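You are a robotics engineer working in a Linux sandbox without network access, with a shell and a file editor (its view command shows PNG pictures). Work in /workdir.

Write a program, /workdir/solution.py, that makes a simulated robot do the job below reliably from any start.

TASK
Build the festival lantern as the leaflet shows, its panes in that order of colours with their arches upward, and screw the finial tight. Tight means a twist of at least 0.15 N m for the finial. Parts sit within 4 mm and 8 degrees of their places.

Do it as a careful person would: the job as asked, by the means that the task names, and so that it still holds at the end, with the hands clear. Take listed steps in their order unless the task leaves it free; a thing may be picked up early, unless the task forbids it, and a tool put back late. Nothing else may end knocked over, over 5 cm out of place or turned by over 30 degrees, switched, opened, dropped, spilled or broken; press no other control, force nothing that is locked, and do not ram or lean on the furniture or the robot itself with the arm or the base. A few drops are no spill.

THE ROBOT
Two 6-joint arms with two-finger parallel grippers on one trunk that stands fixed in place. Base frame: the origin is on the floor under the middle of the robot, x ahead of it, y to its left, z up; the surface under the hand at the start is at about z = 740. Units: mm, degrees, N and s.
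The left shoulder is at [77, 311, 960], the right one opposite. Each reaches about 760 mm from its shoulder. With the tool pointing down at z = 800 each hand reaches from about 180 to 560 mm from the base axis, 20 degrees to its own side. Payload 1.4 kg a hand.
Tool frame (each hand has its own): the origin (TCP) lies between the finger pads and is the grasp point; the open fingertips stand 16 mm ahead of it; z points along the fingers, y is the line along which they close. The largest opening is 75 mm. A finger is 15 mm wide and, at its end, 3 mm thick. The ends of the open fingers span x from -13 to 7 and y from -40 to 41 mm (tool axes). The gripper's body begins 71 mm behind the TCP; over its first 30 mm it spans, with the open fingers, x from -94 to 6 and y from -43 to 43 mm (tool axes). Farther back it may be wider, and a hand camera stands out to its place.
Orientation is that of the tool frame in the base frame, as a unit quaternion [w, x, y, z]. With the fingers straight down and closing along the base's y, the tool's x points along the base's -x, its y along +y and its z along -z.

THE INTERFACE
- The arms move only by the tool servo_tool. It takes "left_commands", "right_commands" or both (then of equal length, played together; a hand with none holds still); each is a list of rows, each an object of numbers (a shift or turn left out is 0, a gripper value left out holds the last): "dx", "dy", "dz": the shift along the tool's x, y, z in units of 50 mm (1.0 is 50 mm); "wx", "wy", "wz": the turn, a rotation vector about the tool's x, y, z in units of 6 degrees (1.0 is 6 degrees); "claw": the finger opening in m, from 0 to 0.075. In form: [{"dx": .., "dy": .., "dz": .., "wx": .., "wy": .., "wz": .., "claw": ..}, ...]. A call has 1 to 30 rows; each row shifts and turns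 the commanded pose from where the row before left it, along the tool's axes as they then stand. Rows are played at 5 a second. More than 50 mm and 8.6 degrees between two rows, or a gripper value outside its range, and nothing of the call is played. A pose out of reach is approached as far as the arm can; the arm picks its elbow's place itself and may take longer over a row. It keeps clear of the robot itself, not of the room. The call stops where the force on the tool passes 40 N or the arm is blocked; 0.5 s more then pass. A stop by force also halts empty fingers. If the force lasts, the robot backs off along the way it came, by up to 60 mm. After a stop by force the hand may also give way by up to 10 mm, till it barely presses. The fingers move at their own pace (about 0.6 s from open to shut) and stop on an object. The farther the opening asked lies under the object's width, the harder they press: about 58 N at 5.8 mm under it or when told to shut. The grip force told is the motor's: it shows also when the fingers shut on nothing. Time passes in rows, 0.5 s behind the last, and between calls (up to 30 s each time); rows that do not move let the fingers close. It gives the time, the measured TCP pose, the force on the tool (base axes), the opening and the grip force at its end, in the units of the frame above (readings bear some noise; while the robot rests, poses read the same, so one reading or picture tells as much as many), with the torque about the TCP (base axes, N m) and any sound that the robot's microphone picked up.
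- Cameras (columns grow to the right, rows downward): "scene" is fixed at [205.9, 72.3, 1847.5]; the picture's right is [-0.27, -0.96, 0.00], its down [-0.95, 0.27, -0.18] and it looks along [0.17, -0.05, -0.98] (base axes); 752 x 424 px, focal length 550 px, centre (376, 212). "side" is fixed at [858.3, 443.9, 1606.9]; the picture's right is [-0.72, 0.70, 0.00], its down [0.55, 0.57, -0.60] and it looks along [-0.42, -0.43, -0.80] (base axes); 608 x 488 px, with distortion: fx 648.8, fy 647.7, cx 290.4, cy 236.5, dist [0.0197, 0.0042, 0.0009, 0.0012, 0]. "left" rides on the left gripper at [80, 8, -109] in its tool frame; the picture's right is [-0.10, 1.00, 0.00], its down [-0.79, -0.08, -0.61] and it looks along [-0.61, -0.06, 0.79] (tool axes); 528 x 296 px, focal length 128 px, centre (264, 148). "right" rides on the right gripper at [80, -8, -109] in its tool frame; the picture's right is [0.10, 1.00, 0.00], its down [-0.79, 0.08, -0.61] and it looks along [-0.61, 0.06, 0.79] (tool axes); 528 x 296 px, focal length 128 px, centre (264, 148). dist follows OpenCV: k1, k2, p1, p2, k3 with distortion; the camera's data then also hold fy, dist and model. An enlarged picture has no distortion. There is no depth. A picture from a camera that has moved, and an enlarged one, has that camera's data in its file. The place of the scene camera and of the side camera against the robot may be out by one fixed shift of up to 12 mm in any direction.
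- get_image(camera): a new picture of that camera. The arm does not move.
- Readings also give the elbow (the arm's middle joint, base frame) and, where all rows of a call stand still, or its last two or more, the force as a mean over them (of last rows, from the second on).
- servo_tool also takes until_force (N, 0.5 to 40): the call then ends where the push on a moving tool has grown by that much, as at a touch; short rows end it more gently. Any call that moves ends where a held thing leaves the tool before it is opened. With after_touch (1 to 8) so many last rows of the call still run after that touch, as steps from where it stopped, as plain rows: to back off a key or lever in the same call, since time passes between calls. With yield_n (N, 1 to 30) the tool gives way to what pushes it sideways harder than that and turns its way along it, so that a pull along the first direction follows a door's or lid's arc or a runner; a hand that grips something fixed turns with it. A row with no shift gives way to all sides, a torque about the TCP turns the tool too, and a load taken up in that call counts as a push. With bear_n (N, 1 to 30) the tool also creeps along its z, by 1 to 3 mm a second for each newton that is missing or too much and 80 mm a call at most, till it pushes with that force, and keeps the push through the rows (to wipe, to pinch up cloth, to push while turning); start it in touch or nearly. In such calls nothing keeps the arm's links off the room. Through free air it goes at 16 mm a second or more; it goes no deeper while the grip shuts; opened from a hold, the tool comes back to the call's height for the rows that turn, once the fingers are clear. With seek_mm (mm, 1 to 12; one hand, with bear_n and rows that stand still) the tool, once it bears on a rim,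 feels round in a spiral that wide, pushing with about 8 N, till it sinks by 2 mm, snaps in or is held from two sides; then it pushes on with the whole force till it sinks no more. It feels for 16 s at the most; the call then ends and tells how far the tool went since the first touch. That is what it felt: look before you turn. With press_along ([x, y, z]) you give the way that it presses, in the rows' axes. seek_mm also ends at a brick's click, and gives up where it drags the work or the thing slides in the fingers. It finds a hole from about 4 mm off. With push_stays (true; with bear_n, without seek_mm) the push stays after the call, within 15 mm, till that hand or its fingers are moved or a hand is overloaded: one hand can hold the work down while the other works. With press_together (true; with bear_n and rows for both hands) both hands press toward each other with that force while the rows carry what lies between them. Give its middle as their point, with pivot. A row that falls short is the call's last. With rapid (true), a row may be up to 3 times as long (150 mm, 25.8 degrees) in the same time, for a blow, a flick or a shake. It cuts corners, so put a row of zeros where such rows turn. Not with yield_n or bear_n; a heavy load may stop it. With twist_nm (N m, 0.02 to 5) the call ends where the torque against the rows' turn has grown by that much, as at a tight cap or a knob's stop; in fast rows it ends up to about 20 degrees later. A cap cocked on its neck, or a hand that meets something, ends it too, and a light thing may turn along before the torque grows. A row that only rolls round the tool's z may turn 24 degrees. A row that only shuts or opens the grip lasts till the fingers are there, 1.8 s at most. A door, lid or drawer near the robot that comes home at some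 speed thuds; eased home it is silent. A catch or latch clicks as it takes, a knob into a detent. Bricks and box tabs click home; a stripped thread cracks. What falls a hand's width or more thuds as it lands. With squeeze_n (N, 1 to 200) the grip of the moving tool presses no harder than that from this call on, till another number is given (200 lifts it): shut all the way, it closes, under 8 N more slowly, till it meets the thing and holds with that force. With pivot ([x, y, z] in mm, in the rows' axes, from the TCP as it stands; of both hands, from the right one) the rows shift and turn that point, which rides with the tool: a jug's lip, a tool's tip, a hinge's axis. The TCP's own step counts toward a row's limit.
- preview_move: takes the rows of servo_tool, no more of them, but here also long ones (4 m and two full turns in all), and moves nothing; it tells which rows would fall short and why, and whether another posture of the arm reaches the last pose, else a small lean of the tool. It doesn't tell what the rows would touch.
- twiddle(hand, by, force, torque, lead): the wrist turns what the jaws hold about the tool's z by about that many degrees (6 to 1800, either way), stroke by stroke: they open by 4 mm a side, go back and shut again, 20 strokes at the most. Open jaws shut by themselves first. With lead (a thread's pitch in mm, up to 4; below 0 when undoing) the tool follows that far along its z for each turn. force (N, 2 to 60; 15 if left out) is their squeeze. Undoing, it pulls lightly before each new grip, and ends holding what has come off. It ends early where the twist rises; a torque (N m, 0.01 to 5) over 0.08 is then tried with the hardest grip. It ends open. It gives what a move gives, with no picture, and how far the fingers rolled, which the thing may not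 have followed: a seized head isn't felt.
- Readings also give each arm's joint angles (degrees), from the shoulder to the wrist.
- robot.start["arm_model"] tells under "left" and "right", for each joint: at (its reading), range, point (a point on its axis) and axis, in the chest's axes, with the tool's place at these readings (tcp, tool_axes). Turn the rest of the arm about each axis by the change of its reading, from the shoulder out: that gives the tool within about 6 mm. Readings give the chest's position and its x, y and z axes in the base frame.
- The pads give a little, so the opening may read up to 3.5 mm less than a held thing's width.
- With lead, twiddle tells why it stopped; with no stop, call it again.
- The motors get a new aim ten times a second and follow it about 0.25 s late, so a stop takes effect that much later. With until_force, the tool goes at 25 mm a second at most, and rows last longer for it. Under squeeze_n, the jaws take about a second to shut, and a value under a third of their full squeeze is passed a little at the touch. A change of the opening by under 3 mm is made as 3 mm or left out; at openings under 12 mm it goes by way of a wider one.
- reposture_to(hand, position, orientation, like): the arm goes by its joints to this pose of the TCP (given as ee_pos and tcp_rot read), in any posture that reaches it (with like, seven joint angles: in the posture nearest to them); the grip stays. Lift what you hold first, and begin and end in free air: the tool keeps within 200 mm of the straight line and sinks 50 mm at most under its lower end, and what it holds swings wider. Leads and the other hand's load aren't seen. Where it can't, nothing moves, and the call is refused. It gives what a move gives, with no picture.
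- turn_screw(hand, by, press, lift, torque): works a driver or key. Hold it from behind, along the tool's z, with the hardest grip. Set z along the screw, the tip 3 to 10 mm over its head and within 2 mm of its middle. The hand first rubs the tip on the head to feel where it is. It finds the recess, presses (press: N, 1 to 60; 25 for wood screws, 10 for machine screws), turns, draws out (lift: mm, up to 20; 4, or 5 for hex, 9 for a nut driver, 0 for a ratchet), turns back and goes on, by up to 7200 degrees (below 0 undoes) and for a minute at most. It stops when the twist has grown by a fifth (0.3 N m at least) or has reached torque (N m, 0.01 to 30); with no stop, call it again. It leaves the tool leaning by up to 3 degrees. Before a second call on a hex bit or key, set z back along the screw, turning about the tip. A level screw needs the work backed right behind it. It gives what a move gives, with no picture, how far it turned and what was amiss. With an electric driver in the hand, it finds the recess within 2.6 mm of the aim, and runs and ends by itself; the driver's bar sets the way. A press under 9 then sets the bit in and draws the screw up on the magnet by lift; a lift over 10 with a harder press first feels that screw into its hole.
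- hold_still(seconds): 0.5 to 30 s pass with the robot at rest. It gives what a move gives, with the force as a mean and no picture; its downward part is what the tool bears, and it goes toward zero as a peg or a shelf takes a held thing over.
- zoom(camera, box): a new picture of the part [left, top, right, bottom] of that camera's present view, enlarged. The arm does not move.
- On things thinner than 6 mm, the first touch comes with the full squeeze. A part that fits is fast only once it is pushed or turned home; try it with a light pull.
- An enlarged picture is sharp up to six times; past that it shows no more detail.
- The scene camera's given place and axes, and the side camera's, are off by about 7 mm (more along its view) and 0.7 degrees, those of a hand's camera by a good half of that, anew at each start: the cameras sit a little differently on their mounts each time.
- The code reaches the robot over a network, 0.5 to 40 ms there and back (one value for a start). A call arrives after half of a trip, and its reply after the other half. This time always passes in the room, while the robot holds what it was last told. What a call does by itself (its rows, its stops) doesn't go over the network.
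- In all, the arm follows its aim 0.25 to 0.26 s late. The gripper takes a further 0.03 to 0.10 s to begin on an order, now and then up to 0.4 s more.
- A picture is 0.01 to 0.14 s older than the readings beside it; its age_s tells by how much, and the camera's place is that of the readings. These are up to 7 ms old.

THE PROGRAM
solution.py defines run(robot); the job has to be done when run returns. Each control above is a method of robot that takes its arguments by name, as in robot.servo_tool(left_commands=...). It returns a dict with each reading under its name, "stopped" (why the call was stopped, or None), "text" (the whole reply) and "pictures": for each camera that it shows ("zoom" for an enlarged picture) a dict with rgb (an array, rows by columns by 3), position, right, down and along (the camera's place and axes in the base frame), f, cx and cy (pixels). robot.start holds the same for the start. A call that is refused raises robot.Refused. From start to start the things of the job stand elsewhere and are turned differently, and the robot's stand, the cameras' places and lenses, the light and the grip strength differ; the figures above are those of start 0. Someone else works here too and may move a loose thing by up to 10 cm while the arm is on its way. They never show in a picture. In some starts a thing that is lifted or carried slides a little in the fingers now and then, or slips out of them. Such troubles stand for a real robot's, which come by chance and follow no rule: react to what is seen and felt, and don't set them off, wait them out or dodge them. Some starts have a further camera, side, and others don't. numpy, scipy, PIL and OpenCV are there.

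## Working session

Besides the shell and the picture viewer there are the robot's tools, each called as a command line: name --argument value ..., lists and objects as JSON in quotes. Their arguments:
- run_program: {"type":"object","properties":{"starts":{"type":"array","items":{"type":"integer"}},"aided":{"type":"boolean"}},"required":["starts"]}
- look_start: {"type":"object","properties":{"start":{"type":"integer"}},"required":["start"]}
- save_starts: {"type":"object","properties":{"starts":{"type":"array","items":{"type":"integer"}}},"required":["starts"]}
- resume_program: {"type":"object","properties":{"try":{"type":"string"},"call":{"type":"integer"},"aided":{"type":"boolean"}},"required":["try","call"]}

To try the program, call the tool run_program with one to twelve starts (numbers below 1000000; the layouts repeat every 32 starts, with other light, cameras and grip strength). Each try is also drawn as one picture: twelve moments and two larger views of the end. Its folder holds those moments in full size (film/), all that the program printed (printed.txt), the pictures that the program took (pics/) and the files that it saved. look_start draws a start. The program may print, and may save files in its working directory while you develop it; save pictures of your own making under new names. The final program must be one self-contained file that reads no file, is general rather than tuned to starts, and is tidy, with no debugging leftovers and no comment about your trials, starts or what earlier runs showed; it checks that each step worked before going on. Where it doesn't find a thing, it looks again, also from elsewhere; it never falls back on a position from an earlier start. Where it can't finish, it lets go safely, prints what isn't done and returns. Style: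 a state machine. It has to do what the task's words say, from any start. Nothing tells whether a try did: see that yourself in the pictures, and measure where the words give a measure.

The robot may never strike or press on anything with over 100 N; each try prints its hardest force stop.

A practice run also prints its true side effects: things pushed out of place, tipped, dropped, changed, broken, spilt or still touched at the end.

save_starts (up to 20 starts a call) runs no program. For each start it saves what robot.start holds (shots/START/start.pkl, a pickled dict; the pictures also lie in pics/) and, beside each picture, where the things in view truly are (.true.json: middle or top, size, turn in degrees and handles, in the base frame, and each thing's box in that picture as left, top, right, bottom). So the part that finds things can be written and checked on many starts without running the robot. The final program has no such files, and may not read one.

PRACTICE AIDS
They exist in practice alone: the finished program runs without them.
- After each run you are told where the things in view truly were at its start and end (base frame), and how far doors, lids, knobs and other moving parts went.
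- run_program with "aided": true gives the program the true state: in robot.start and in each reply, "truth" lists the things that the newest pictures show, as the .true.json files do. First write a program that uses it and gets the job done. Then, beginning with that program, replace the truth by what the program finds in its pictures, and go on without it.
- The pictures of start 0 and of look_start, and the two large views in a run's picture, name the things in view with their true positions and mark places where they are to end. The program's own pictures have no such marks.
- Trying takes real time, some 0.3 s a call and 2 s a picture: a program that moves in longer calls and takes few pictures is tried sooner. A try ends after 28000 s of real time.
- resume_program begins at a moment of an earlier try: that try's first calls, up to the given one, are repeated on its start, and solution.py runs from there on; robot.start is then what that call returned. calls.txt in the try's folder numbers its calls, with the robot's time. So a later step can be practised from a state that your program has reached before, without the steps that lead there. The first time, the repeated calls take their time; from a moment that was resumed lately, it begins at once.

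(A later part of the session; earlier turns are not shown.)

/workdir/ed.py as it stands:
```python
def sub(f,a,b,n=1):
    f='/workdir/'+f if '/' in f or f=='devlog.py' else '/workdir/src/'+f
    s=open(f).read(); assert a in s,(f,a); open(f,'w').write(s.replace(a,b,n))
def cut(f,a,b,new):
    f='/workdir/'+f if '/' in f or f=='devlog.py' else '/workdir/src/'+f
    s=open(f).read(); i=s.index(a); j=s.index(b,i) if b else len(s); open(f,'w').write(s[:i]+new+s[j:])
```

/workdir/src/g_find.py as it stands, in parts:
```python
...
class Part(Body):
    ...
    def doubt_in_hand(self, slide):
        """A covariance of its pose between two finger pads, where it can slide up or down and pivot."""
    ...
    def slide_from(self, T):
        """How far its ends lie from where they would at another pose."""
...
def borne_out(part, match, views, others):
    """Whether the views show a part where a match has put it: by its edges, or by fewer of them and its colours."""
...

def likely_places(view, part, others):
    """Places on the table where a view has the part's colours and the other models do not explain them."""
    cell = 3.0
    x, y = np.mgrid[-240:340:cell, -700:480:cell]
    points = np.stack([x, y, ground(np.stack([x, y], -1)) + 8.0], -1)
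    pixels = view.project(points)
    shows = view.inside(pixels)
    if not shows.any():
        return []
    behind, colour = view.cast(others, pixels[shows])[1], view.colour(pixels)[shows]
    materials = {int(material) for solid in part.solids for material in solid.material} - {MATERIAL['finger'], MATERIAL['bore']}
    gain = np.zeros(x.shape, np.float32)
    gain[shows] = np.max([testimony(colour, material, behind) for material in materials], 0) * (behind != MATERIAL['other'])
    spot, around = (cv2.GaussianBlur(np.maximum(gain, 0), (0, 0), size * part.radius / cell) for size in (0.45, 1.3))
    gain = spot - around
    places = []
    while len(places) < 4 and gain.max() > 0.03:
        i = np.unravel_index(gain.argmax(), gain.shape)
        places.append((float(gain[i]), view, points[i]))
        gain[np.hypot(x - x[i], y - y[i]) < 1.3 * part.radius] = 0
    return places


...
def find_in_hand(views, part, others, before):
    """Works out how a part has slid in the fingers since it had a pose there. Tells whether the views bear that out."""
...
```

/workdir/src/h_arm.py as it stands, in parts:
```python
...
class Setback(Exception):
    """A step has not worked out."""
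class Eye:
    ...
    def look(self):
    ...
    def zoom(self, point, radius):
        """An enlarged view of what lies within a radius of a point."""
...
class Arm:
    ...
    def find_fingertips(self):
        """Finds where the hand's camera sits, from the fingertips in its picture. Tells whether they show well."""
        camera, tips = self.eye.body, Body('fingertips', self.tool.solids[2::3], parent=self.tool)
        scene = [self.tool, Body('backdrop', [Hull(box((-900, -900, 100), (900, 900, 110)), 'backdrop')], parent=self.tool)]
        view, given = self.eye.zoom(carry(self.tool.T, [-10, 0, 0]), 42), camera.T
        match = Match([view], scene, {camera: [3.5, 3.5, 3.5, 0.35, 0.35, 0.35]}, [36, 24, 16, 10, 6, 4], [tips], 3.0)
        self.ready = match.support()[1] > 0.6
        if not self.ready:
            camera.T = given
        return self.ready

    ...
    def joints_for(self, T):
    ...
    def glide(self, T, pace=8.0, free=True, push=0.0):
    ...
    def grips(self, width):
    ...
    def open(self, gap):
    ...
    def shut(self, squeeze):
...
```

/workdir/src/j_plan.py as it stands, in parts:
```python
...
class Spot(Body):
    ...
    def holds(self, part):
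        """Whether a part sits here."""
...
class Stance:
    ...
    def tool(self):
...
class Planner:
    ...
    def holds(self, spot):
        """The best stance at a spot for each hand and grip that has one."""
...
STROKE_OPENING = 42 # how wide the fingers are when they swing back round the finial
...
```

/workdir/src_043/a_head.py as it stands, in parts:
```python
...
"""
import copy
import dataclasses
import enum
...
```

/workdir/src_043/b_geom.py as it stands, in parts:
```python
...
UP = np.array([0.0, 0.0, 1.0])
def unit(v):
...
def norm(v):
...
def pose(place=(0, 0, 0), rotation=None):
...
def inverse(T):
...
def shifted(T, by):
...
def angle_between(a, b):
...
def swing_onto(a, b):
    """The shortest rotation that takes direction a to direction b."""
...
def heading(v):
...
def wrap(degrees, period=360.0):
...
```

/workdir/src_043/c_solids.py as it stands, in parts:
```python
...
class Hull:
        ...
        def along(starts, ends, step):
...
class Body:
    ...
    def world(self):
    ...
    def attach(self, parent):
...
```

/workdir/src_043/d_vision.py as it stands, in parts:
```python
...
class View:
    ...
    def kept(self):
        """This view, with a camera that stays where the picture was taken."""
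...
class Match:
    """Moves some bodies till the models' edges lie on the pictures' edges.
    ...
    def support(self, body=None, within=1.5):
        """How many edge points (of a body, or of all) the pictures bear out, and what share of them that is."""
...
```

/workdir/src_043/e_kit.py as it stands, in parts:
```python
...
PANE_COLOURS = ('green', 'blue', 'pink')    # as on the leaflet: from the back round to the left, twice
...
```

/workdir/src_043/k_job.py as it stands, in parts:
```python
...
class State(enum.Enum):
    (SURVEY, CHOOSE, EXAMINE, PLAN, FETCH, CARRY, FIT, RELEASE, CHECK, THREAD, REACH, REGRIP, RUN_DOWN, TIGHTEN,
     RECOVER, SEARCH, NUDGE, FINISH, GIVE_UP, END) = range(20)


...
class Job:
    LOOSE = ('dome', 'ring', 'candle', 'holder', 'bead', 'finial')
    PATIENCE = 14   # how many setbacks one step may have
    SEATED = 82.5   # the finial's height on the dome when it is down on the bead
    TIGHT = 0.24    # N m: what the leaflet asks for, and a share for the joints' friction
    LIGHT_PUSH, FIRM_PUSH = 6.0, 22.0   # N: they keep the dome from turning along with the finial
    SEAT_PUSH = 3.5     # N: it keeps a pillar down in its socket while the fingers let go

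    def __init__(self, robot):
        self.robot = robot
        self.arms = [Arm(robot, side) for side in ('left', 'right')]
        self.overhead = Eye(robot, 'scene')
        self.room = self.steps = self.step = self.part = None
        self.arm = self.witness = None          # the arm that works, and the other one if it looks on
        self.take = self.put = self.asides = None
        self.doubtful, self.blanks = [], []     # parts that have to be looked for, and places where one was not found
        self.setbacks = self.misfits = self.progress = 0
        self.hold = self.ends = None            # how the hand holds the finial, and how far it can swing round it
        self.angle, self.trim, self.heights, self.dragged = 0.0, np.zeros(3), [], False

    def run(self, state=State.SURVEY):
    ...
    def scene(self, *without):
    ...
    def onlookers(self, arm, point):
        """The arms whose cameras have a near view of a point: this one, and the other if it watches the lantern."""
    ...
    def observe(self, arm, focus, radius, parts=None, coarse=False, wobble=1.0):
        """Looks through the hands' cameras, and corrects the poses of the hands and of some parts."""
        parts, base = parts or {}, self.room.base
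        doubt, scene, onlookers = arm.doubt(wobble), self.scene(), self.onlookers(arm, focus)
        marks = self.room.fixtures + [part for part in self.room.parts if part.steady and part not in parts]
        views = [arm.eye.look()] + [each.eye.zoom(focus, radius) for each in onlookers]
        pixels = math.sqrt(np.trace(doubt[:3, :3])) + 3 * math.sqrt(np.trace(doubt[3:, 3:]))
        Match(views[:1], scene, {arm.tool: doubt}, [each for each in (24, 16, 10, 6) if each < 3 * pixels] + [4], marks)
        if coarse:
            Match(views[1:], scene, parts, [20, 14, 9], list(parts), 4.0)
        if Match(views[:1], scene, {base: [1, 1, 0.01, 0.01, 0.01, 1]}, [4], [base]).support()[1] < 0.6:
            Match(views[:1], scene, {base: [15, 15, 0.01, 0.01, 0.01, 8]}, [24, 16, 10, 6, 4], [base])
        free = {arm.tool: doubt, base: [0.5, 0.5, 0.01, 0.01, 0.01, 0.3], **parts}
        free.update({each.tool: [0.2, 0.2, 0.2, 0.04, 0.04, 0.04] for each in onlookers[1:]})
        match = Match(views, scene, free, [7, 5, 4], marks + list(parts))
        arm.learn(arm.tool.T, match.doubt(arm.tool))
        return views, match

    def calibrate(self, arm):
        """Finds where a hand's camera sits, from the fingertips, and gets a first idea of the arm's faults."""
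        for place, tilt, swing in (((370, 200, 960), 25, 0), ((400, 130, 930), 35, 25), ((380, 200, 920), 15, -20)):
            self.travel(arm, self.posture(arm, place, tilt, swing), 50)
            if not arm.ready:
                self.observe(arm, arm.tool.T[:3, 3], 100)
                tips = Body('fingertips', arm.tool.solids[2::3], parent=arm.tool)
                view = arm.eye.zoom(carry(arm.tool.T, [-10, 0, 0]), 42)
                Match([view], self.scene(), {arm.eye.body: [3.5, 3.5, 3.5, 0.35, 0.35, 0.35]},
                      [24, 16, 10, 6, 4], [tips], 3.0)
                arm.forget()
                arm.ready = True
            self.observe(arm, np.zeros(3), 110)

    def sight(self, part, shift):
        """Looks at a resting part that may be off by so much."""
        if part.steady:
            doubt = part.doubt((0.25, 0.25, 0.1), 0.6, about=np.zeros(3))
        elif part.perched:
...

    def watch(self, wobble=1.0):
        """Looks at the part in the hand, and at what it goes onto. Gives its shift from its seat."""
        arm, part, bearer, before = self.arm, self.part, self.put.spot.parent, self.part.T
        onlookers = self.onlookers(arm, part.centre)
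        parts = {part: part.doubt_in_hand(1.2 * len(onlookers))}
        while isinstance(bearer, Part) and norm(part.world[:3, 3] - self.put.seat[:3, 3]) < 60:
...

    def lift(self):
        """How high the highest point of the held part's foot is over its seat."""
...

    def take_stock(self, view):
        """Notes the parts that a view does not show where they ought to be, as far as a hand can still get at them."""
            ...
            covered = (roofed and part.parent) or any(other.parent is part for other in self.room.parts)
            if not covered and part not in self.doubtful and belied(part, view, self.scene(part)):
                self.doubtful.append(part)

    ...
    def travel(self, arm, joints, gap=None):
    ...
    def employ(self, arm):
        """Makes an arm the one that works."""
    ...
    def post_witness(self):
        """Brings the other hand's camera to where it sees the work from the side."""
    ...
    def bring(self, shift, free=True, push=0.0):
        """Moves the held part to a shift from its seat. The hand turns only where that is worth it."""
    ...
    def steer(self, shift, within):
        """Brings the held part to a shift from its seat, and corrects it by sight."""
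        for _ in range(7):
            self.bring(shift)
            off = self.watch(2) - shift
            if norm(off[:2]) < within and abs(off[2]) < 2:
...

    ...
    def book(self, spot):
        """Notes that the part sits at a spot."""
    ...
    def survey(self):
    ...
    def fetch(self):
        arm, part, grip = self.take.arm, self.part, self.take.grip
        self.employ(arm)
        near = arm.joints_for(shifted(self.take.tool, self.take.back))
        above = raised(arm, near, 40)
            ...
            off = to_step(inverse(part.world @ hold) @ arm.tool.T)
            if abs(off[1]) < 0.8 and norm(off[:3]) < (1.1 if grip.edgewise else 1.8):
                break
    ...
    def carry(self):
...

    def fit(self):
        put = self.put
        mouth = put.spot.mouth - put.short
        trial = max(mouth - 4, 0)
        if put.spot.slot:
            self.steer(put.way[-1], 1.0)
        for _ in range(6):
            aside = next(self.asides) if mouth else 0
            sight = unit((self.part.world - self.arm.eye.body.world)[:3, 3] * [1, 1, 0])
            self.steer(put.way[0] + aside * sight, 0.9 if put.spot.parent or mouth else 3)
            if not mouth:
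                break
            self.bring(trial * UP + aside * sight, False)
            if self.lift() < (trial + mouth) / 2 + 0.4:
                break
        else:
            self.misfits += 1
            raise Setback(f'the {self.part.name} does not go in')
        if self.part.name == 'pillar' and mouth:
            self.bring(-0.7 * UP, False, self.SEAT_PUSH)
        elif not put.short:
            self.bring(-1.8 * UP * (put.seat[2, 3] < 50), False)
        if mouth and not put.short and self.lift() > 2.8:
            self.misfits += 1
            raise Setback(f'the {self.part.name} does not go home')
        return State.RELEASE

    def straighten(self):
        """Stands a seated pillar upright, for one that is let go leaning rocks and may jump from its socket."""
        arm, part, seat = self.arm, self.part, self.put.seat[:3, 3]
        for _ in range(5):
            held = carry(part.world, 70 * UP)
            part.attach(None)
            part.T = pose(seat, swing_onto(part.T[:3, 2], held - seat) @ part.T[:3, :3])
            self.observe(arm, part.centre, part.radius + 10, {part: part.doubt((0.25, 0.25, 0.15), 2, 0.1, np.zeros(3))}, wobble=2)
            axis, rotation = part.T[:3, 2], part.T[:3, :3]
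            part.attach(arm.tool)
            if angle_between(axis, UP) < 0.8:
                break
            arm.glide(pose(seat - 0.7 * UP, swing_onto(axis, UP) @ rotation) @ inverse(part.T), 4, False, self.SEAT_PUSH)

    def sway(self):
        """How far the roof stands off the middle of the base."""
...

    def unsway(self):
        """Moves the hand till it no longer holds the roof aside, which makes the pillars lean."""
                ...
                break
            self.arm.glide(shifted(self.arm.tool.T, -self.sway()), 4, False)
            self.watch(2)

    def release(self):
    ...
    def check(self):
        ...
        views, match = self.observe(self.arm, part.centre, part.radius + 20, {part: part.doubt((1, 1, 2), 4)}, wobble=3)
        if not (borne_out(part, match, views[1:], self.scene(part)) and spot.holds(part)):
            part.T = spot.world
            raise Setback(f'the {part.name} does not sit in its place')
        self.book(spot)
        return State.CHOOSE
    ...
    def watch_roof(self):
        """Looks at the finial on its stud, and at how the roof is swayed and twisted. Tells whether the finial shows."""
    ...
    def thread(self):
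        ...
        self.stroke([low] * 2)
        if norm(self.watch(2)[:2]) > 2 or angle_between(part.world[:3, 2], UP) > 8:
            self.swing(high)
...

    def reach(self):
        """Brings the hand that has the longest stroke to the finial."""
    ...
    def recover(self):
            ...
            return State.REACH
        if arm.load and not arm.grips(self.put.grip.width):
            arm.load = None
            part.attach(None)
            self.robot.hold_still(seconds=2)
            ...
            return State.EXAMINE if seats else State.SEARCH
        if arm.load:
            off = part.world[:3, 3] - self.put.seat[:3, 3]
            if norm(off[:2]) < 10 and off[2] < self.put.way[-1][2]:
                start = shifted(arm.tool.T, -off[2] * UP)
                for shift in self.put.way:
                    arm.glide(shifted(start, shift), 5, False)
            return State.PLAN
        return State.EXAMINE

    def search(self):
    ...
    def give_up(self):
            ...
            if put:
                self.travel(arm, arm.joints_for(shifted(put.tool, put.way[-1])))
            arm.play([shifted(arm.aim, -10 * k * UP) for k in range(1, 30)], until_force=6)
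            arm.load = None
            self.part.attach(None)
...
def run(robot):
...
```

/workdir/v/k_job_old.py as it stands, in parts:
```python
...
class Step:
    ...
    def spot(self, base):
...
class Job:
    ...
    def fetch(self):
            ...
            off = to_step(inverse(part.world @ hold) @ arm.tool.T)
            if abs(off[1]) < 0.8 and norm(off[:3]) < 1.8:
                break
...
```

```bash
cd /workdir && cat > /tmp/e1.py <<'EOF'
import sys; sys.path.insert(0,'/workdir')
from ed import *
f='k_job.py'
sub('a_head.py','import copy\n','import contextlib\nimport copy\n')
sub('h_arm.py',"""        view, given = self.eye.zoom(carry(self.tool.T, [-10, 0, 0]), 42), camera.T
""","""        self.eye.look()
        view, given = self.eye.zoom(carry(self.tool.T, [-10, 0, 0]), 42), camera.T
""")
sub(f,"CHECK, THREAD, REACH, REGRIP, RUN_DOWN, TIGHTEN,\n     RECOVER, SEARCH, NUDGE, FINISH, GIVE_UP, END) = range(20)",
      "CHECK, THREAD, TUG, REACH, REGRIP, RUN_DOWN, TIGHTEN,\n     RECOVER, SEARCH, NUDGE, FINISH, GIVE_UP, END) = range(21)")
# observe
sub(f,"""        if Match(views[:1], scene, {base: [1, 1, 0.01, 0.01, 0.01, 1]}, [4], [base]).support()[1] < 0.6:
            Match(views[:1], scene, {base: [15, 15, 0.01, 0.01, 0.01, 8]}, [24, 16, 10, 6, 4], [base])
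""","""        match = Match(views[:1], scene, {base: [1, 1, 0.01, 0.01, 0.01, 1]}, [4], [base])
        if match.support()[1] < 0.6 and sum(len(edges.index) for edges in match.edges) > 10:
            blame(views[0], scene, marks, {base: [15, 15, 0.01, 0.01, 0.01, 8], arm.tool: [5, 5, 5, 1, 1, 1]})
""")
sub('g_find.py',"def likely_places(",'''def blame(view, scene, marks, suspects):
    """Moves that one of some bodies, each with how far it may be off, by which the marks fit a view best; or none."""
    def fit():
        slack = {body: np.multiply(doubt, 0.04) for body, doubt in suspects.items()}
        return Match([view], scene, slack, [4], marks).support()[0], [body.T for body in suspects]

    def restore(poses):
        for body, T in zip(suspects, poses):
            body.T = T

    start = [body.T for body in suspects]
    outcomes = [(1.1 * fit()[0] + 5, start)]
    for body, doubt in suspects.items():
        restore(start)
        Match([view], scene, {body: doubt}, [24, 16, 10, 6, 4], marks)
        outcomes.append(fit())
    restore(max(outcomes, key=lambda outcome: outcome[0])[1])


def likely_places(''')
# calibrate
cut(f,"            if not arm.ready:\n                self.observe(arm, arm.tool.T[:3, 3], 100)","    def sight(","""            if arm.ready or arm.find_fingertips():
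                self.observe(arm, np.zeros(3), 110)
        if not arm.ready:
            raise Setback(f'the {arm.side} camera does not show the fingers')

""")
# watch
cut(f,"        onlookers = self.onlookers(arm, part.centre)\n        parts = {part: part.doubt_in_hand","    def lift(",'''        onlookers, near = self.onlookers(arm, part.centre), norm(part.world[:3, 3] - self.put.seat[:3, 3]) < 60
        parts = {part: part.doubt_in_hand(1.2 * len(onlookers))}
        while isinstance(bearer, Part) and near:
            parts[bearer] = bearer.doubt((0.7, 0.7, 0.1), 0.1)
            bearer = bearer.parent
        _, match = self.observe(arm, part.world[:3, 3], max(40, 0.8 * part.radius + 15), parts, wobble=wobble)
        if not arm.grips(self.put.grip.width):
            raise Setback(f'the {part.name} has left the fingers')
        faint = part.name == 'bead' or (self.put.grip.width < 10 and len(onlookers) == 1)   # white on white, or edge on
        if not faint and (match.support(part)[1] < 0.6 or part.slide_from(before) > 2):
            views = [each.eye.zoom(part.centre, part.radius + 25) for each in onlookers]
            if not find_in_hand(views, part, self.scene(part), before):
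                part.T = before
                if near and (self.put.spot.mouth or self.put.spot.parent):
                    self.misfits += 1
                    raise Setback(f'the {part.name} is not to be seen in the hand')
            if part.slide_from(before) > 7:
                raise Setback(f'the {part.name} has slid in the fingers')
        return part.world[:3, 3] - self.put.seat[:3, 3]

''')
sub(f,"""        self.blanks = []
        raise Setback(f'the {part.name} is not to be seen')""","""        self.blanks = []
        self.setbacks += 4
        raise Setback(f'the {part.name} is not to be seen')""")
sub(f,"""        for _ in range(7):
            self.bring(shift)
            off""","""        off = np.zeros(3)
        for k in range(7):
            self.bring(shift + 0.3 * off * (k > 1))
            off""")
sub(f,"norm(off[:3]) < (1.1 if grip.edgewise else 1.8)","norm(off[:3]) < 1.8")
cut(f,"    def fit(self):","    def sway(",'''    def fit(self):
        put, mouth = self.put, self.put.spot.mouth
        trial, leans = max(mouth - 4, 0), put.home.any()
        if put.spot.slot:
            self.steer(put.way[-1], 1.0)
        for _ in range(6):
            aside = next(self.asides) if mouth else 0
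            sight = unit((self.part.world - self.arm.eye.body.world)[:3, 3] * [1, 1, 0])
            self.steer(put.way[0] + aside * sight, 0.9 if put.spot.parent or mouth else 3)
            if not mouth:
                break
            if leans:
                self.arm.shut(self.LOOSE_HOLD)
            self.bring(trial * UP + aside * sight, False)
            if self.lift() < (trial + mouth) / 2 + 0.4:
                break
        else:
            self.misfits += 1
            raise Setback(f'the {self.part.name} does not go in')
        if leans:
            self.bring(put.home + 5 * UP, False)
        if self.part.name == 'pillar' and mouth:
            self.bring(-0.7 * UP, False, self.SEAT_PUSH)
        else:
            self.bring(put.home - 1.8 * UP * (put.seat[2, 3] < 50), False)
        if mouth and not leans and self.lift() > 2.8:
            self.misfits += 1
            raise Setback(f'the {self.part.name} does not go home')
        return State.RELEASE

    def straighten(self):
        """Stands a seated pillar upright, for one that is let go leaning rocks and may jump from its socket."""
        arm, part, seat = self.arm, self.part, self.put.seat[:3, 3]
        for k in range(7):
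            held = carry(part.world, 70 * UP)
            part.attach(None)
            part.T = pose(seat, swing_onto(part.T[:3, 2], held - seat) @ part.T[:3, :3])
            self.observe(arm, part.centre, part.radius + 10, {part: part.doubt((0.25, 0.25, 0.15), 2, 0.1, np.zeros(3))}, wobble=2)
            away = unit((seat - arm.eye.body.world[:3, 3]) * [1, 1, 0])
            axis, rotation = unit(part.T[:3, 2] + self.SEEMING_LEAN * away), part.T[:3, :3]
            part.attach(arm.tool)
            if angle_between(axis, UP) < 0.4 + 0.07 * k:
                break
            arm.glide(pose(seat - 0.7 * UP, swing_onto(axis, UP) @ rotation) @ inverse(part.T), 4, False, self.SEAT_PUSH)

''')
sub(f,"""    SEAT_PUSH = 3.5 ""","""    LOOSE_HOLD = 3.0    # N: in this squeeze a pane can swing upright between the pads
    SEEMING_LEAN = 0.007    # how far an upright pillar seems to lean toward the camera right over it
    SEAT_PUSH = 3.5 """)
sub(f,"""        if not (borne_out(part, match, views[1:], self.scene(part)) and spot.holds(part)):
            part.T = spot.world
""","""        if not (borne_out(part, match, views[1:], self.scene(part)) and spot.holds(part)):
            part.T = spot.world
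            self.take_stock(views[0])
""")
sub(f,"if not covered and part not in self.doubtful and belied","if not covered and part not in self.doubtful + [self.part] and belied")
cut(f,"        if norm(self.watch(2)[:2]) > 2 or angle_between","    def reach(",'''        return State.TUG

    def tug(self):
        """Tries with a light pull whether the finial has caught the thread, for then the dome comes along."""
        arm, part, dome = self.arm, self.part, self.put.spot.parent
        self.post_witness()
        self.observe(arm, dome.centre, 70, {dome: dome.doubt((2, 2, 0.1), 0.1), part: part.doubt_in_hand(1.5)}, wobble=3)
        start, seated = arm.tool.T, dome.T
        for pull in (5, 9):
            arm.glide(shifted(start, pull * UP), 4, False)
            self.observe(arm, dome.centre, 70, {dome: dome.doubt((1, 1, 3), 1)}, True, 2)
            rise, dome.T = dome.T[2, 3] - seated[2, 3], seated
            if rise > 0.4 * pull:
                break
        else:
            self.hold, self.misfits = None, self.misfits + 1
            raise Setback('the finial has not caught the thread')
        arm.glide(start, 4, False)
        arm.load, self.heights, self.dragged = None, [], False
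        part.attach(dome)
        self.watch_roof()
        self.unsway()
        arm.open(STROKE_OPENING)
        return State.REACH

''')
sub(f,"""            self.arm.glide(shifted(self.arm.tool.T, -self.sway()), 4, False)
            self.watch(2)
""","""            self.arm.glide(shifted(self.arm.tool.T, -self.sway()), 4, False)
            self.watch(2) if self.arm.load else self.watch_roof()
""")
sub(f,"""        if arm.load:
            off = part.world[:3, 3] - self.put.seat[:3, 3]
            if norm(off[:2]) < 10 and off[2] < self.put.way[-1][2]:
                start = shifted(arm.tool.T, -off[2] * UP)
                for shift in self.put.way:
                    arm.glide(shifted(start, shift), 5, False)
            return State.PLAN
        return State.EXAMINE
""","""        if not arm.load:
            return State.EXAMINE
        if self.hold is not None:
            return State.TUG
        off = part.world[:3, 3] - self.put.seat[:3, 3]
        if norm(off[:2]) < 10 + norm(self.put.home) and off[2] < self.put.way[-1][2]:
            start = shifted(arm.tool.T, -off[2] * UP)
            with contextlib.suppress(Setback):
                for shift in self.put.way:
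                    arm.glide(shifted(start, shift), 5, False)
        if self.put.home.any():
            arm.shut(self.put.grip.squeeze)
        return State.PLAN
""")
sub(f,"""        if arm.load and not arm.grips(self.put.grip.width):
            arm.load = None
""","""        if arm.load and not arm.grips(self.put.grip.width):
            arm.load = self.hold = None
""")
sub(f,"""            if put:
                self.travel(arm, arm.joints_for(shifted(put.tool, put.way[-1])))
""","""            with contextlib.suppress(Setback):
                if put:
                    self.travel(arm, arm.joints_for(shifted(put.tool, put.way[-1])))
""")
EOF
python3 /tmp/e1.py && grep -n "short\|edgewise\|forget" src/*.py; cat t_bel.py | cut -c1-200; sed -n '/def examine/,/def plan/p' src/k_job.py
```

```text
src/b_geom.py:101:    """The shortest rotation that takes direction a to direction b."""
from dev import *
def one(run):
    O=pickle.load(open(f'runs/{run}/obs.pkl','rb')); out=[]; n=0
    for k in range(8,len(O),5):
        try: vs,scene,parts=rebuild(run,O,k)
        except Exception as e: continue
        for p in parts:
            others=[b for b in scene if b is not p]; good,area=evidence(vs[:1],p,others,40); sc=vs[0].f/norm(p.centre-vs[0].camera.world[:3,3])
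            if area>max(700,120/sc**2):
                n+=1
                if good<0.0*area: out.append(f'{run} o{O[k]["n"]} {p.name} {p.centre.round()} {good/area:.2f} area {area:.0f}')
    return f'{run} n={n} low={len(out)}\n'+'\n'.join(out[:14])
if __name__=='__main__':
    from multiprocessing import Pool
    print('\n'.join(Pool(2).map(one,sys.argv[1:])))
    def examine(self):
        """Works out from two sides how the part lies."""
        part, views = self.part, []
        self.unbook(part)
        place = part.centre
        arms = sorted(self.arms, key=lambda arm: norm(carry(arm.foot, arm.linkage.root) - place) - 70 * (arm is self.arm))
        arm, posts = max(((arm, viewpoints(self.room, arm, part)) for arm in arms), key=lambda pair: len(pair[1]))
        self.employ(arm)
        for joints in sorted(posts, key=lambda joints: np.abs(joints - arm.joints).max()):
            self.travel(arm, joints)
            views.append(self.observe(arm, place, part.radius + 32, wobble=2)[0][1].kept())
        spots = [spot for spot in self.open_spots(part) if norm(carry(spot.world, part.middle) - place) < 45]
        if not (views and find_near(views, part, self.room.scene(part), [spot.world for spot in spots])):
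            self.blanks.append(place)
            self.setbacks += 1
            return State.SEARCH
        part.known, self.blanks = True, []
        for spot in spots:
            if spot.holds(part) and part.name != 'finial':
                self.book(spot)
        return State.CHOOSE

    def plan(self):
```

```bash
cd /workdir && cat > /tmp/e2.py <<'EOF'
import sys; sys.path.insert(0,'/workdir')
from ed import *
f='k_job.py'
sub(f,"""        arm, part, grip = self.take.arm, self.part, self.take.grip
        self.employ(arm)
""","""        arm, part, grip, self.hold = self.take.arm, self.part, self.take.grip, None
        self.employ(arm)
""")
sub(f,"""            views.append(self.observe(arm, place, part.radius + 32, wobble=2)[0][1].kept())
""","""            wide, near, *_ = self.observe(arm, place, part.radius + 32, wobble=2)[0]
            self.take_stock(wide)
            views.append(near.kept())
""")
sub(f,"""        for spot in spots:
            if spot.holds(part) and part.name != 'finial':
                self.book(spot)
        return State.CHOOSE
""","""        for spot in spots:
            if spot.holds(part):
                self.book(spot)
        if part.name == self.step.name == 'finial' and norm((part.world - self.step.spot.world)[:3, 3] * [2, 2, 1]) < 9:
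            part.attach(self.step.spot.parent)
            return State.REACH
        return State.CHOOSE
""")
EOF
python3 /tmp/e2.py; cat > x7.py <<'EOF'
# dev only: the far panes on a bare base
def experiment(job):
    job.survey()
    job.steps = [s for s in job.steps if s.name in PANE_COLOURS and abs(wrap(heading(s.spot.T[:3, 3]))) < 65]
    _BUDGET[0] = 420
    job.run(State.CHOOSE)
EOF
./build.sh x7.py; cat t_plan.py | cut -c1-220; cat t_lean.py | cut -c1-220
```

```text
2790 solution.py
from dev import *
class Fake:
    def __init__(s,n): s.start=pickle.load(open(f'/workdir/shots/{n}/start.pkl','rb'))
def world(o,loose=(),leaf=None):
    r=Fake(0); arms=[Arm(r,s) for s in('left','right')]; B=pose([*o,749])
    for a in arms: a.board=B; a.locate()
    room=Room(B,spun(0,(200,0,-9)) if leaf is None else leaf); room.parts=[Part('pillar',T.copy()) for T in PILLAR_STANDS]+[Part(c,T.copy()) for c,T in zip(['pink','blue','blue','green','green','pink'],PANE_STANDS)]+[Par
    return room,arms
def desc(s,pl):
    T=s.tool; q=s.arm.joints_for(T); q2=q; c=pl.room.clearance(s.arm,q2,[Bulk.of_hand(round(s.opening)),Bulk.of_hand(round(s.grip.width))],pl.obstacles)
    return f'{s.arm.side[0]} t{angle_between(T[:3,2],-UP):.0f} c{s.cost:.1f} m{s.arm.margin(q2):.0f} clr{c[0]:.1f},{c[1]:.1f}'
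FIRST=int(os.environ.get("FIRST",8)); LAST=int(os.environ.get("LAST",99))
def one(a):
    o,loose,leaf=a; room,arms=world(o,loose,leaf); out=[f'== {o}']; done=[]
    for k,step in enumerate(leaflet(room,carry(arms[0].foot,arms[0].linkage.root))):
        t=time.time(); name,goal=step.name,step.spot
        ps=sorted([p for p in room.parts if p.name==name and p not in done],key=lambda p:p.T[0,3]+.1*p.T[1,3])[:2]; p=ps[0]
        for leg in range(3 if LAST>=k>=FIRST else 0):
            opts=[]
            for p in ps:
                pl=Planner(room,arms,p); opts.append((*pl.next_move(pl.takes(Spot(p.T,12 if name in PANE_COLOURS+('pillar',) else 0)),goal),p,pl))
            cost,take,put,p,pl=min(opts,key=lambda x:x[0]); ps=[p]
            if not take: out.append(f'{name} {goal.world[:2,3]} NONE {p.T[:3,3]} {p.T[:3,2]}'); break
            arm=take.arm; rr=''
            try:
                arm.joints=arm.joints_for(shifted(take.tool,take.way[-1])); arm.load=p; p.parent=arm.tool; p.T=inverse(take.grip.T)
                rr=len(route(room,arm,arm.joints_for(shifted(put.tool,put.way[-1])),take.grip.width))
            except Setback as e: rr='NO ROUTE'
            arm.load=None; p.parent=None; p.T=put.seat; arm.joints=arm.joints_for(shifted(put.tool,put.way[-1])); w=arms[arm is arms[0]]; j=lookout(room,w,arm); rr=f'{rr} look '+('NONE' if j is None else str(carry(w.pose
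            out.append(f'{name} {put.seat[:2,3].round()} {cost:.1f} w{take.grip.width} g{carry(take.grip.T,PADS[:3,3]).round()} | {desc(take,pl)} | {desc(put,pl)} rows {rr} {time.time()-t:.0f}s'+('' if put.spot is goal e
            if put.spot is goal: break
        p.T=goal.world; p.attach(goal.parent); done.append(p)
    return '\n'.join(out)
if __name__=='__main__':
    from multiprocessing import Pool
    S=pickle.load(open('s006.pkl','rb'))
    print('\n'.join(Pool(2).map(one,[(ORIGIN[n%32],S[n][2],S[n][3]) for n in map(int,sys.argv[1:])])))
from t_plan import *
def one(o):
    room,arms=world(o,[(n,pose((-150,-300+20*k,0))) for k,n in enumerate(Job.LOOSE)]); out=[f'== {o}']
    steps=leaflet(room,carry(arms[0].foot,arms[0].linkage.root))
    for st,p in zip([s for s in steps if s.name=='pillar'],[p for p in room.parts if p.name=='pillar']): p.T=st.spot.world; p.attach(room.base)
    for st in steps:
        if st.name not in PANE_COLOURS: continue
        p=next(p for p in room.parts if p.name==st.name); pl=Planner(room,arms,p); s=f'{heading(st.spot.T[:3,0]):4.0f}:'
        for lean in (0,2,4,6,8,10,13):
            drop=max(0,12-1.4-0.5/math.tan(math.radians(lean))) if lean>2 else 0
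            st.spot.manners=lambda grip,lean=lean,drop=drop:[(pose(drop*UP,turn([0,-lean,0])),grip.width+grip.spare,0)]
            best=None
            for arm in arms:
                for g in grips_for(p.name):
                    if g.width>10: continue
                    x=pl.stance(arm,g,st.spot)
                    if x and (best is None or x.cost+g.cost<best.cost+best.grip.cost): best=x
            if best:
                q=best.arm.joints_for(shifted(best.tool,best.way[-1])); s+=f'  L{lean}:{best.arm.side[0]} t{angle_between(best.tool[:3,2],-UP):.0f} bend{q[2]+best.arm.linkage.kink:.0f} c{best.cost:.0f}'
                if q[2]+best.arm.linkage.kink>45: break
        out.append(s)
    return '\n'.join(out)
from multiprocessing import Pool
print('\n'.join(Pool(2).map(one,[(565,70),(515,20),(515,-80),(565,20),(565,-30),(565,-80),(515,-30),(465,20)])))
```

run_program --starts '[3,35,6,11]' --aided true

```text
start 3: the program ran to its end; ended at 232 s after 211 calls; force stops 0; side effects: none; picture: runs/044_start3/film.png
truly, at the start (base frame, mm): lantern pillar middle [465.0, 215.0, 802.0], turned -90.0 degrees; lantern pane middle [465.0, 342.0, 792.0], turned -90.0 degrees; lantern pillar middle [540.0, 215.0, 802.0], turned -90.0 degrees; lantern pane middle [540.0, 422.0, 792.0], turned -90.0 degrees; lantern pillar middle [615.0, 215.0, 802.0], turned -90.0 degrees; lantern pane middle [540.0, 342.0, 792.0], turned -90.0 degrees; lantern pillar middle [465.0, 270.0, 802.0], turned -90.0 degrees; lantern pane middle [615.0, 422.0, 792.0], turned -90.0 degrees; lantern pillar middle [540.0, 270.0, 802.0], turned -90.0 degrees; lantern pane middle [615.0, 342.0, 792.0], turned -90.0 degrees; lantern pillar middle [615.0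, 270.0, 802.0], turned -90.0 degrees; lantern pane middle [465.0, 422.0, 792.0], turned -90.0 degrees; candle holder middle [434.0, 47.0, 757.0], turned 87.0 degrees; battery candle middle [351.0, -155.0, 771.0], turned 16.0 degrees; roof ring middle [517.0, -179.0, 755.0], turned -14.0 degrees; lantern dome middle [454.0, -382.0, 790.0], turned 48.0 degrees
truly, at the end (base frame, mm): lantern pillar middle [465.0, 215.0, 802.0], turned -90.0 degrees; lantern pane middle [594.0, 23.0, 808.0], turned -150.0 degrees; lantern pillar middle [540.0, 215.0, 802.0], turned -90.0 degrees; lantern pane middle [620.0, 69.0, 808.0], turned 90.0 degrees; lantern pillar middle [615.0, 215.0, 802.0], turned -90.0 degrees; lantern pane middle [540.0, 342.0, 792.0], turned -90.0 degrees; lantern pillar middle [465.0, 270.0, 802.0], turned -90.0 degrees; lantern pane middle [615.0, 422.0, 792.0], turned -90.0 degrees; lantern pillar middle [540.0, 270.0, 802.0], turned -90.0 degrees; lantern pane middle [615.0, 342.0, 792.0], turned -90.0 degrees; lantern pillar middle [615.0, 270.0, 802.0], turned -90.0 degrees; lantern pane middle [594.0, 120.0, 808.0], turned 150.0 degrees; candle holder middle [434.0, 47.0, 757.0], turned 87.0 degrees; battery candle middle [351.0, -155.0, 771.0], turned 16.0 degrees; roof ring middle [517.0, -179.0, 755.0], turned -14.0 degrees; lantern dome middle [454.0, -382.0, 790.0], turned 48.0 degrees
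The lantern is built.

start 35: the program ran to its end; ended at 241 s after 221 calls; force stops 0; side effects: none; picture: runs/044_start35/film.png
truly, at the start (base frame, mm): lantern pillar middle [465.0, 215.0, 802.0], turned -90.0 degrees; lantern pane middle [465.0, 342.0, 792.0], turned -90.0 degrees; lantern pillar middle [540.0, 215.0, 802.0], turned -90.0 degrees; lantern pane middle [540.0, 422.0, 792.0], turned -90.0 degrees; lantern pillar middle [615.0, 215.0, 802.0], turned -90.0 degrees; lantern pane middle [540.0, 342.0, 792.0], turned -90.0 degrees; lantern pillar middle [465.0, 270.0, 802.0], turned -90.0 degrees; lantern pane middle [615.0, 422.0, 792.0], turned -90.0 degrees; lantern pillar middle [540.0, 270.0, 802.0], turned -90.0 degrees; lantern pane middle [615.0, 342.0, 792.0], turned -90.0 degrees; lantern pillar middle [615.0, 270.0, 802.0], turned -90.0 degrees; lantern pane middle [465.0, 422.0, 792.0], turned -90.0 degrees; candle holder middle [434.0, 47.0, 757.0], turned 87.0 degrees; battery candle middle [351.0, -155.0, 771.0], turned 16.0 degrees; roof ring middle [517.0, -179.0, 755.0], turned -14.0 degrees; lantern dome middle [454.0, -382.0, 790.0], turned 48.0 degrees
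truly, at the end (base frame, mm): lantern pillar middle [465.0, 215.0, 802.0], turned -90.0 degrees; lantern pane middle [594.0, 23.0, 808.0], turned -150.0 degrees; lantern pillar middle [540.0, 215.0, 802.0], turned -90.0 degrees; lantern pane middle [620.0, 69.0, 808.0], turned 90.0 degrees; lantern pillar middle [615.0, 215.0, 802.0], turned -90.0 degrees; lantern pane middle [540.0, 342.0, 792.0], turned -90.0 degrees; lantern pillar middle [465.0, 270.0, 802.0], turned -90.0 degrees; lantern pane middle [615.0, 422.0, 792.0], turned -90.0 degrees; lantern pillar middle [540.0, 270.0, 802.0], turned -90.0 degrees; lantern pane middle [615.0, 342.0, 792.0], turned -90.0 degrees; lantern pillar middle [615.0, 270.0, 802.0], turned -90.0 degrees; lantern pane middle [594.0, 121.0, 808.0], turned 150.0 degrees; candle holder middle [434.0, 47.0, 757.0], turned 87.0 degrees; battery candle middle [351.0, -155.0, 771.0], turned 16.0 degrees; roof ring middle [517.0, -179.0, 755.0], turned -14.0 degrees; lantern dome middle [454.0, -382.0, 790.0], turned 48.0 degrees
The lantern is built.

start 6: the program ran to its end; ended at 239 s after 216 calls; force stops 0; side effects: none; picture: runs/044_start6/film.png
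truly, at the start (base frame, mm): lantern pillar middle [415.0, 165.0, 802.0], turned -90.0 degrees; lantern pane middle [415.0, 292.0, 792.0], turned -90.0 degrees; lantern pillar middle [490.0, 165.0, 802.0], turned -90.0 degrees; lantern pane middle [490.0, 372.0, 792.0], turned -90.0 degrees; lantern pillar middle [565.0, 165.0, 802.0], turned -90.0 degrees; lantern pane middle [490.0, 292.0, 792.0], turned -90.0 degrees; lantern pillar middle [415.0, 220.0, 802.0], turned -90.0 degrees; lantern pane middle [565.0, 372.0, 792.0], turned -90.0 degrees; lantern pillar middle [490.0, 220.0, 802.0], turned -90.0 degrees; lantern pane middle [565.0, 292.0, 792.0], turned -90.0 degrees; lantern pillar middle [565.0, 220.0, 802.0], turned -90.0 degrees; lantern pane middle [415.0, 372.0, 792.0], turned -90.0 degrees; candle holder middle [305.0, 78.0, 754.0], turned -59.0 degrees; battery candle middle [376.0, -472.0, 766.0], turned -148.0 degrees; roof ring middle [556.0, -171.0, 755.0], turned 170.0 degrees; lantern dome middle [593.0, -416.0, 791.0], turned -159.0 degrees
truly, at the end (base frame, mm): lantern pillar middle [415.0, 165.0, 802.0], turned -90.0 degrees; lantern pane middle [544.0, -29.0, 808.0], turned 30.0 degrees; lantern pillar middle [490.0, 165.0, 802.0], turned -90.0 degrees; lantern pane middle [570.0, 19.0, 808.0], turned -90.0 degrees; lantern pillar middle [565.0, 165.0, 802.0], turned -90.0 degrees; lantern pane middle [490.0, 292.0, 792.0], turned -90.0 degrees; lantern pillar middle [415.0, 220.0, 802.0], turned -90.0 degrees; lantern pane middle [565.0, 372.0, 792.0], turned -90.0 degrees; lantern pillar middle [490.0, 220.0, 802.0], turned -90.0 degrees; lantern pane middle [565.0, 292.0, 792.0], turned -90.0 degrees; lantern pillar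 middle [565.0, 220.0, 802.0], turned -90.0 degrees; lantern pane middle [544.0, 70.0, 808.0], turned 150.0 degrees; candle holder middle [305.0, 78.0, 754.0], turned -59.0 degrees; battery candle middle [376.0, -472.0, 766.0], turned -148.0 degrees; roof ring middle [556.0, -171.0, 755.0], turned 170.0 degrees; lantern dome middle [593.0, -416.0, 791.0], turned -159.0 degrees
The lantern is built.

start 11: the program ran to its end; ended at 260 s after 253 calls; force stops 0; side effects: none; picture: runs/044_start11/film.png
truly, at the start (base frame, mm): lantern pillar middle [415.0, 165.0, 802.0], turned -90.0 degrees; lantern pane middle [415.0, 292.0, 792.0], turned -90.0 degrees; lantern pillar middle [490.0, 165.0, 802.0], turned -90.0 degrees; lantern pane middle [490.0, 372.0, 792.0], turned -90.0 degrees; lantern pillar middle [565.0, 165.0, 802.0], turned -90.0 degrees; lantern pane middle [490.0, 292.0, 792.0], turned -90.0 degrees; lantern pillar middle [415.0, 220.0, 802.0], turned -90.0 degrees; lantern pane middle [565.0, 372.0, 792.0], turned -90.0 degrees; lantern pillar middle [490.0, 220.0, 802.0], turned -90.0 degrees; lantern pane middle [565.0, 292.0, 792.0], turned -90.0 degrees; lantern pillar middle [565.0, 220.0, 802.0], turned -90.0 degrees; lantern pane middle [415.0, 372.0, 792.0], turned -90.0 degrees; candle holder middle [304.0, -38.0, 754.0], turned -35.0 degrees; battery candle middle [385.0, -405.0, 771.0], turned 54.0 degrees; roof ring middle [569.0, -205.0, 755.0], turned -70.0 degrees; lantern dome middle [622.0, -410.0, 791.0], turned 9.0 degrees
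truly, at the end (base frame, mm): lantern pillar middle [415.0, 165.0, 802.0], turned -90.0 degrees; lantern pane middle [544.0, -29.0, 808.0], turned 30.0 degrees; lantern pillar middle [490.0, 165.0, 802.0], turned -90.0 degrees; lantern pane middle [570.0, 21.0, 808.0], turned -90.0 degrees; lantern pillar middle [565.0, 165.0, 802.0], turned -90.0 degrees; lantern pane middle [490.0, 292.0, 792.0], turned -90.0 degrees; lantern pillar middle [415.0, 220.0, 802.0], turned -90.0 degrees; lantern pane middle [565.0, 372.0, 792.0], turned -90.0 degrees; lantern pillar middle [490.0, 220.0, 802.0], turned -90.0 degrees; lantern pane middle [565.0, 292.0, 792.0], turned -90.0 degrees; lantern pillar middle [565.0, 220.0, 802.0], turned -90.0 degrees; lantern pane middle [544.0, 69.0, 808.0], turned 150.0 degrees; candle holder middle [304.0, -38.0, 754.0], turned -35.0 degrees; battery candle middle [385.0, -405.0, 771.0], turned 54.0 degrees; roof ring middle [569.0, -205.0, 755.0], turned -70.0 degrees; lantern dome middle [622.0, -410.0, 791.0], turned 9.0 degrees
The lantern is built.
```

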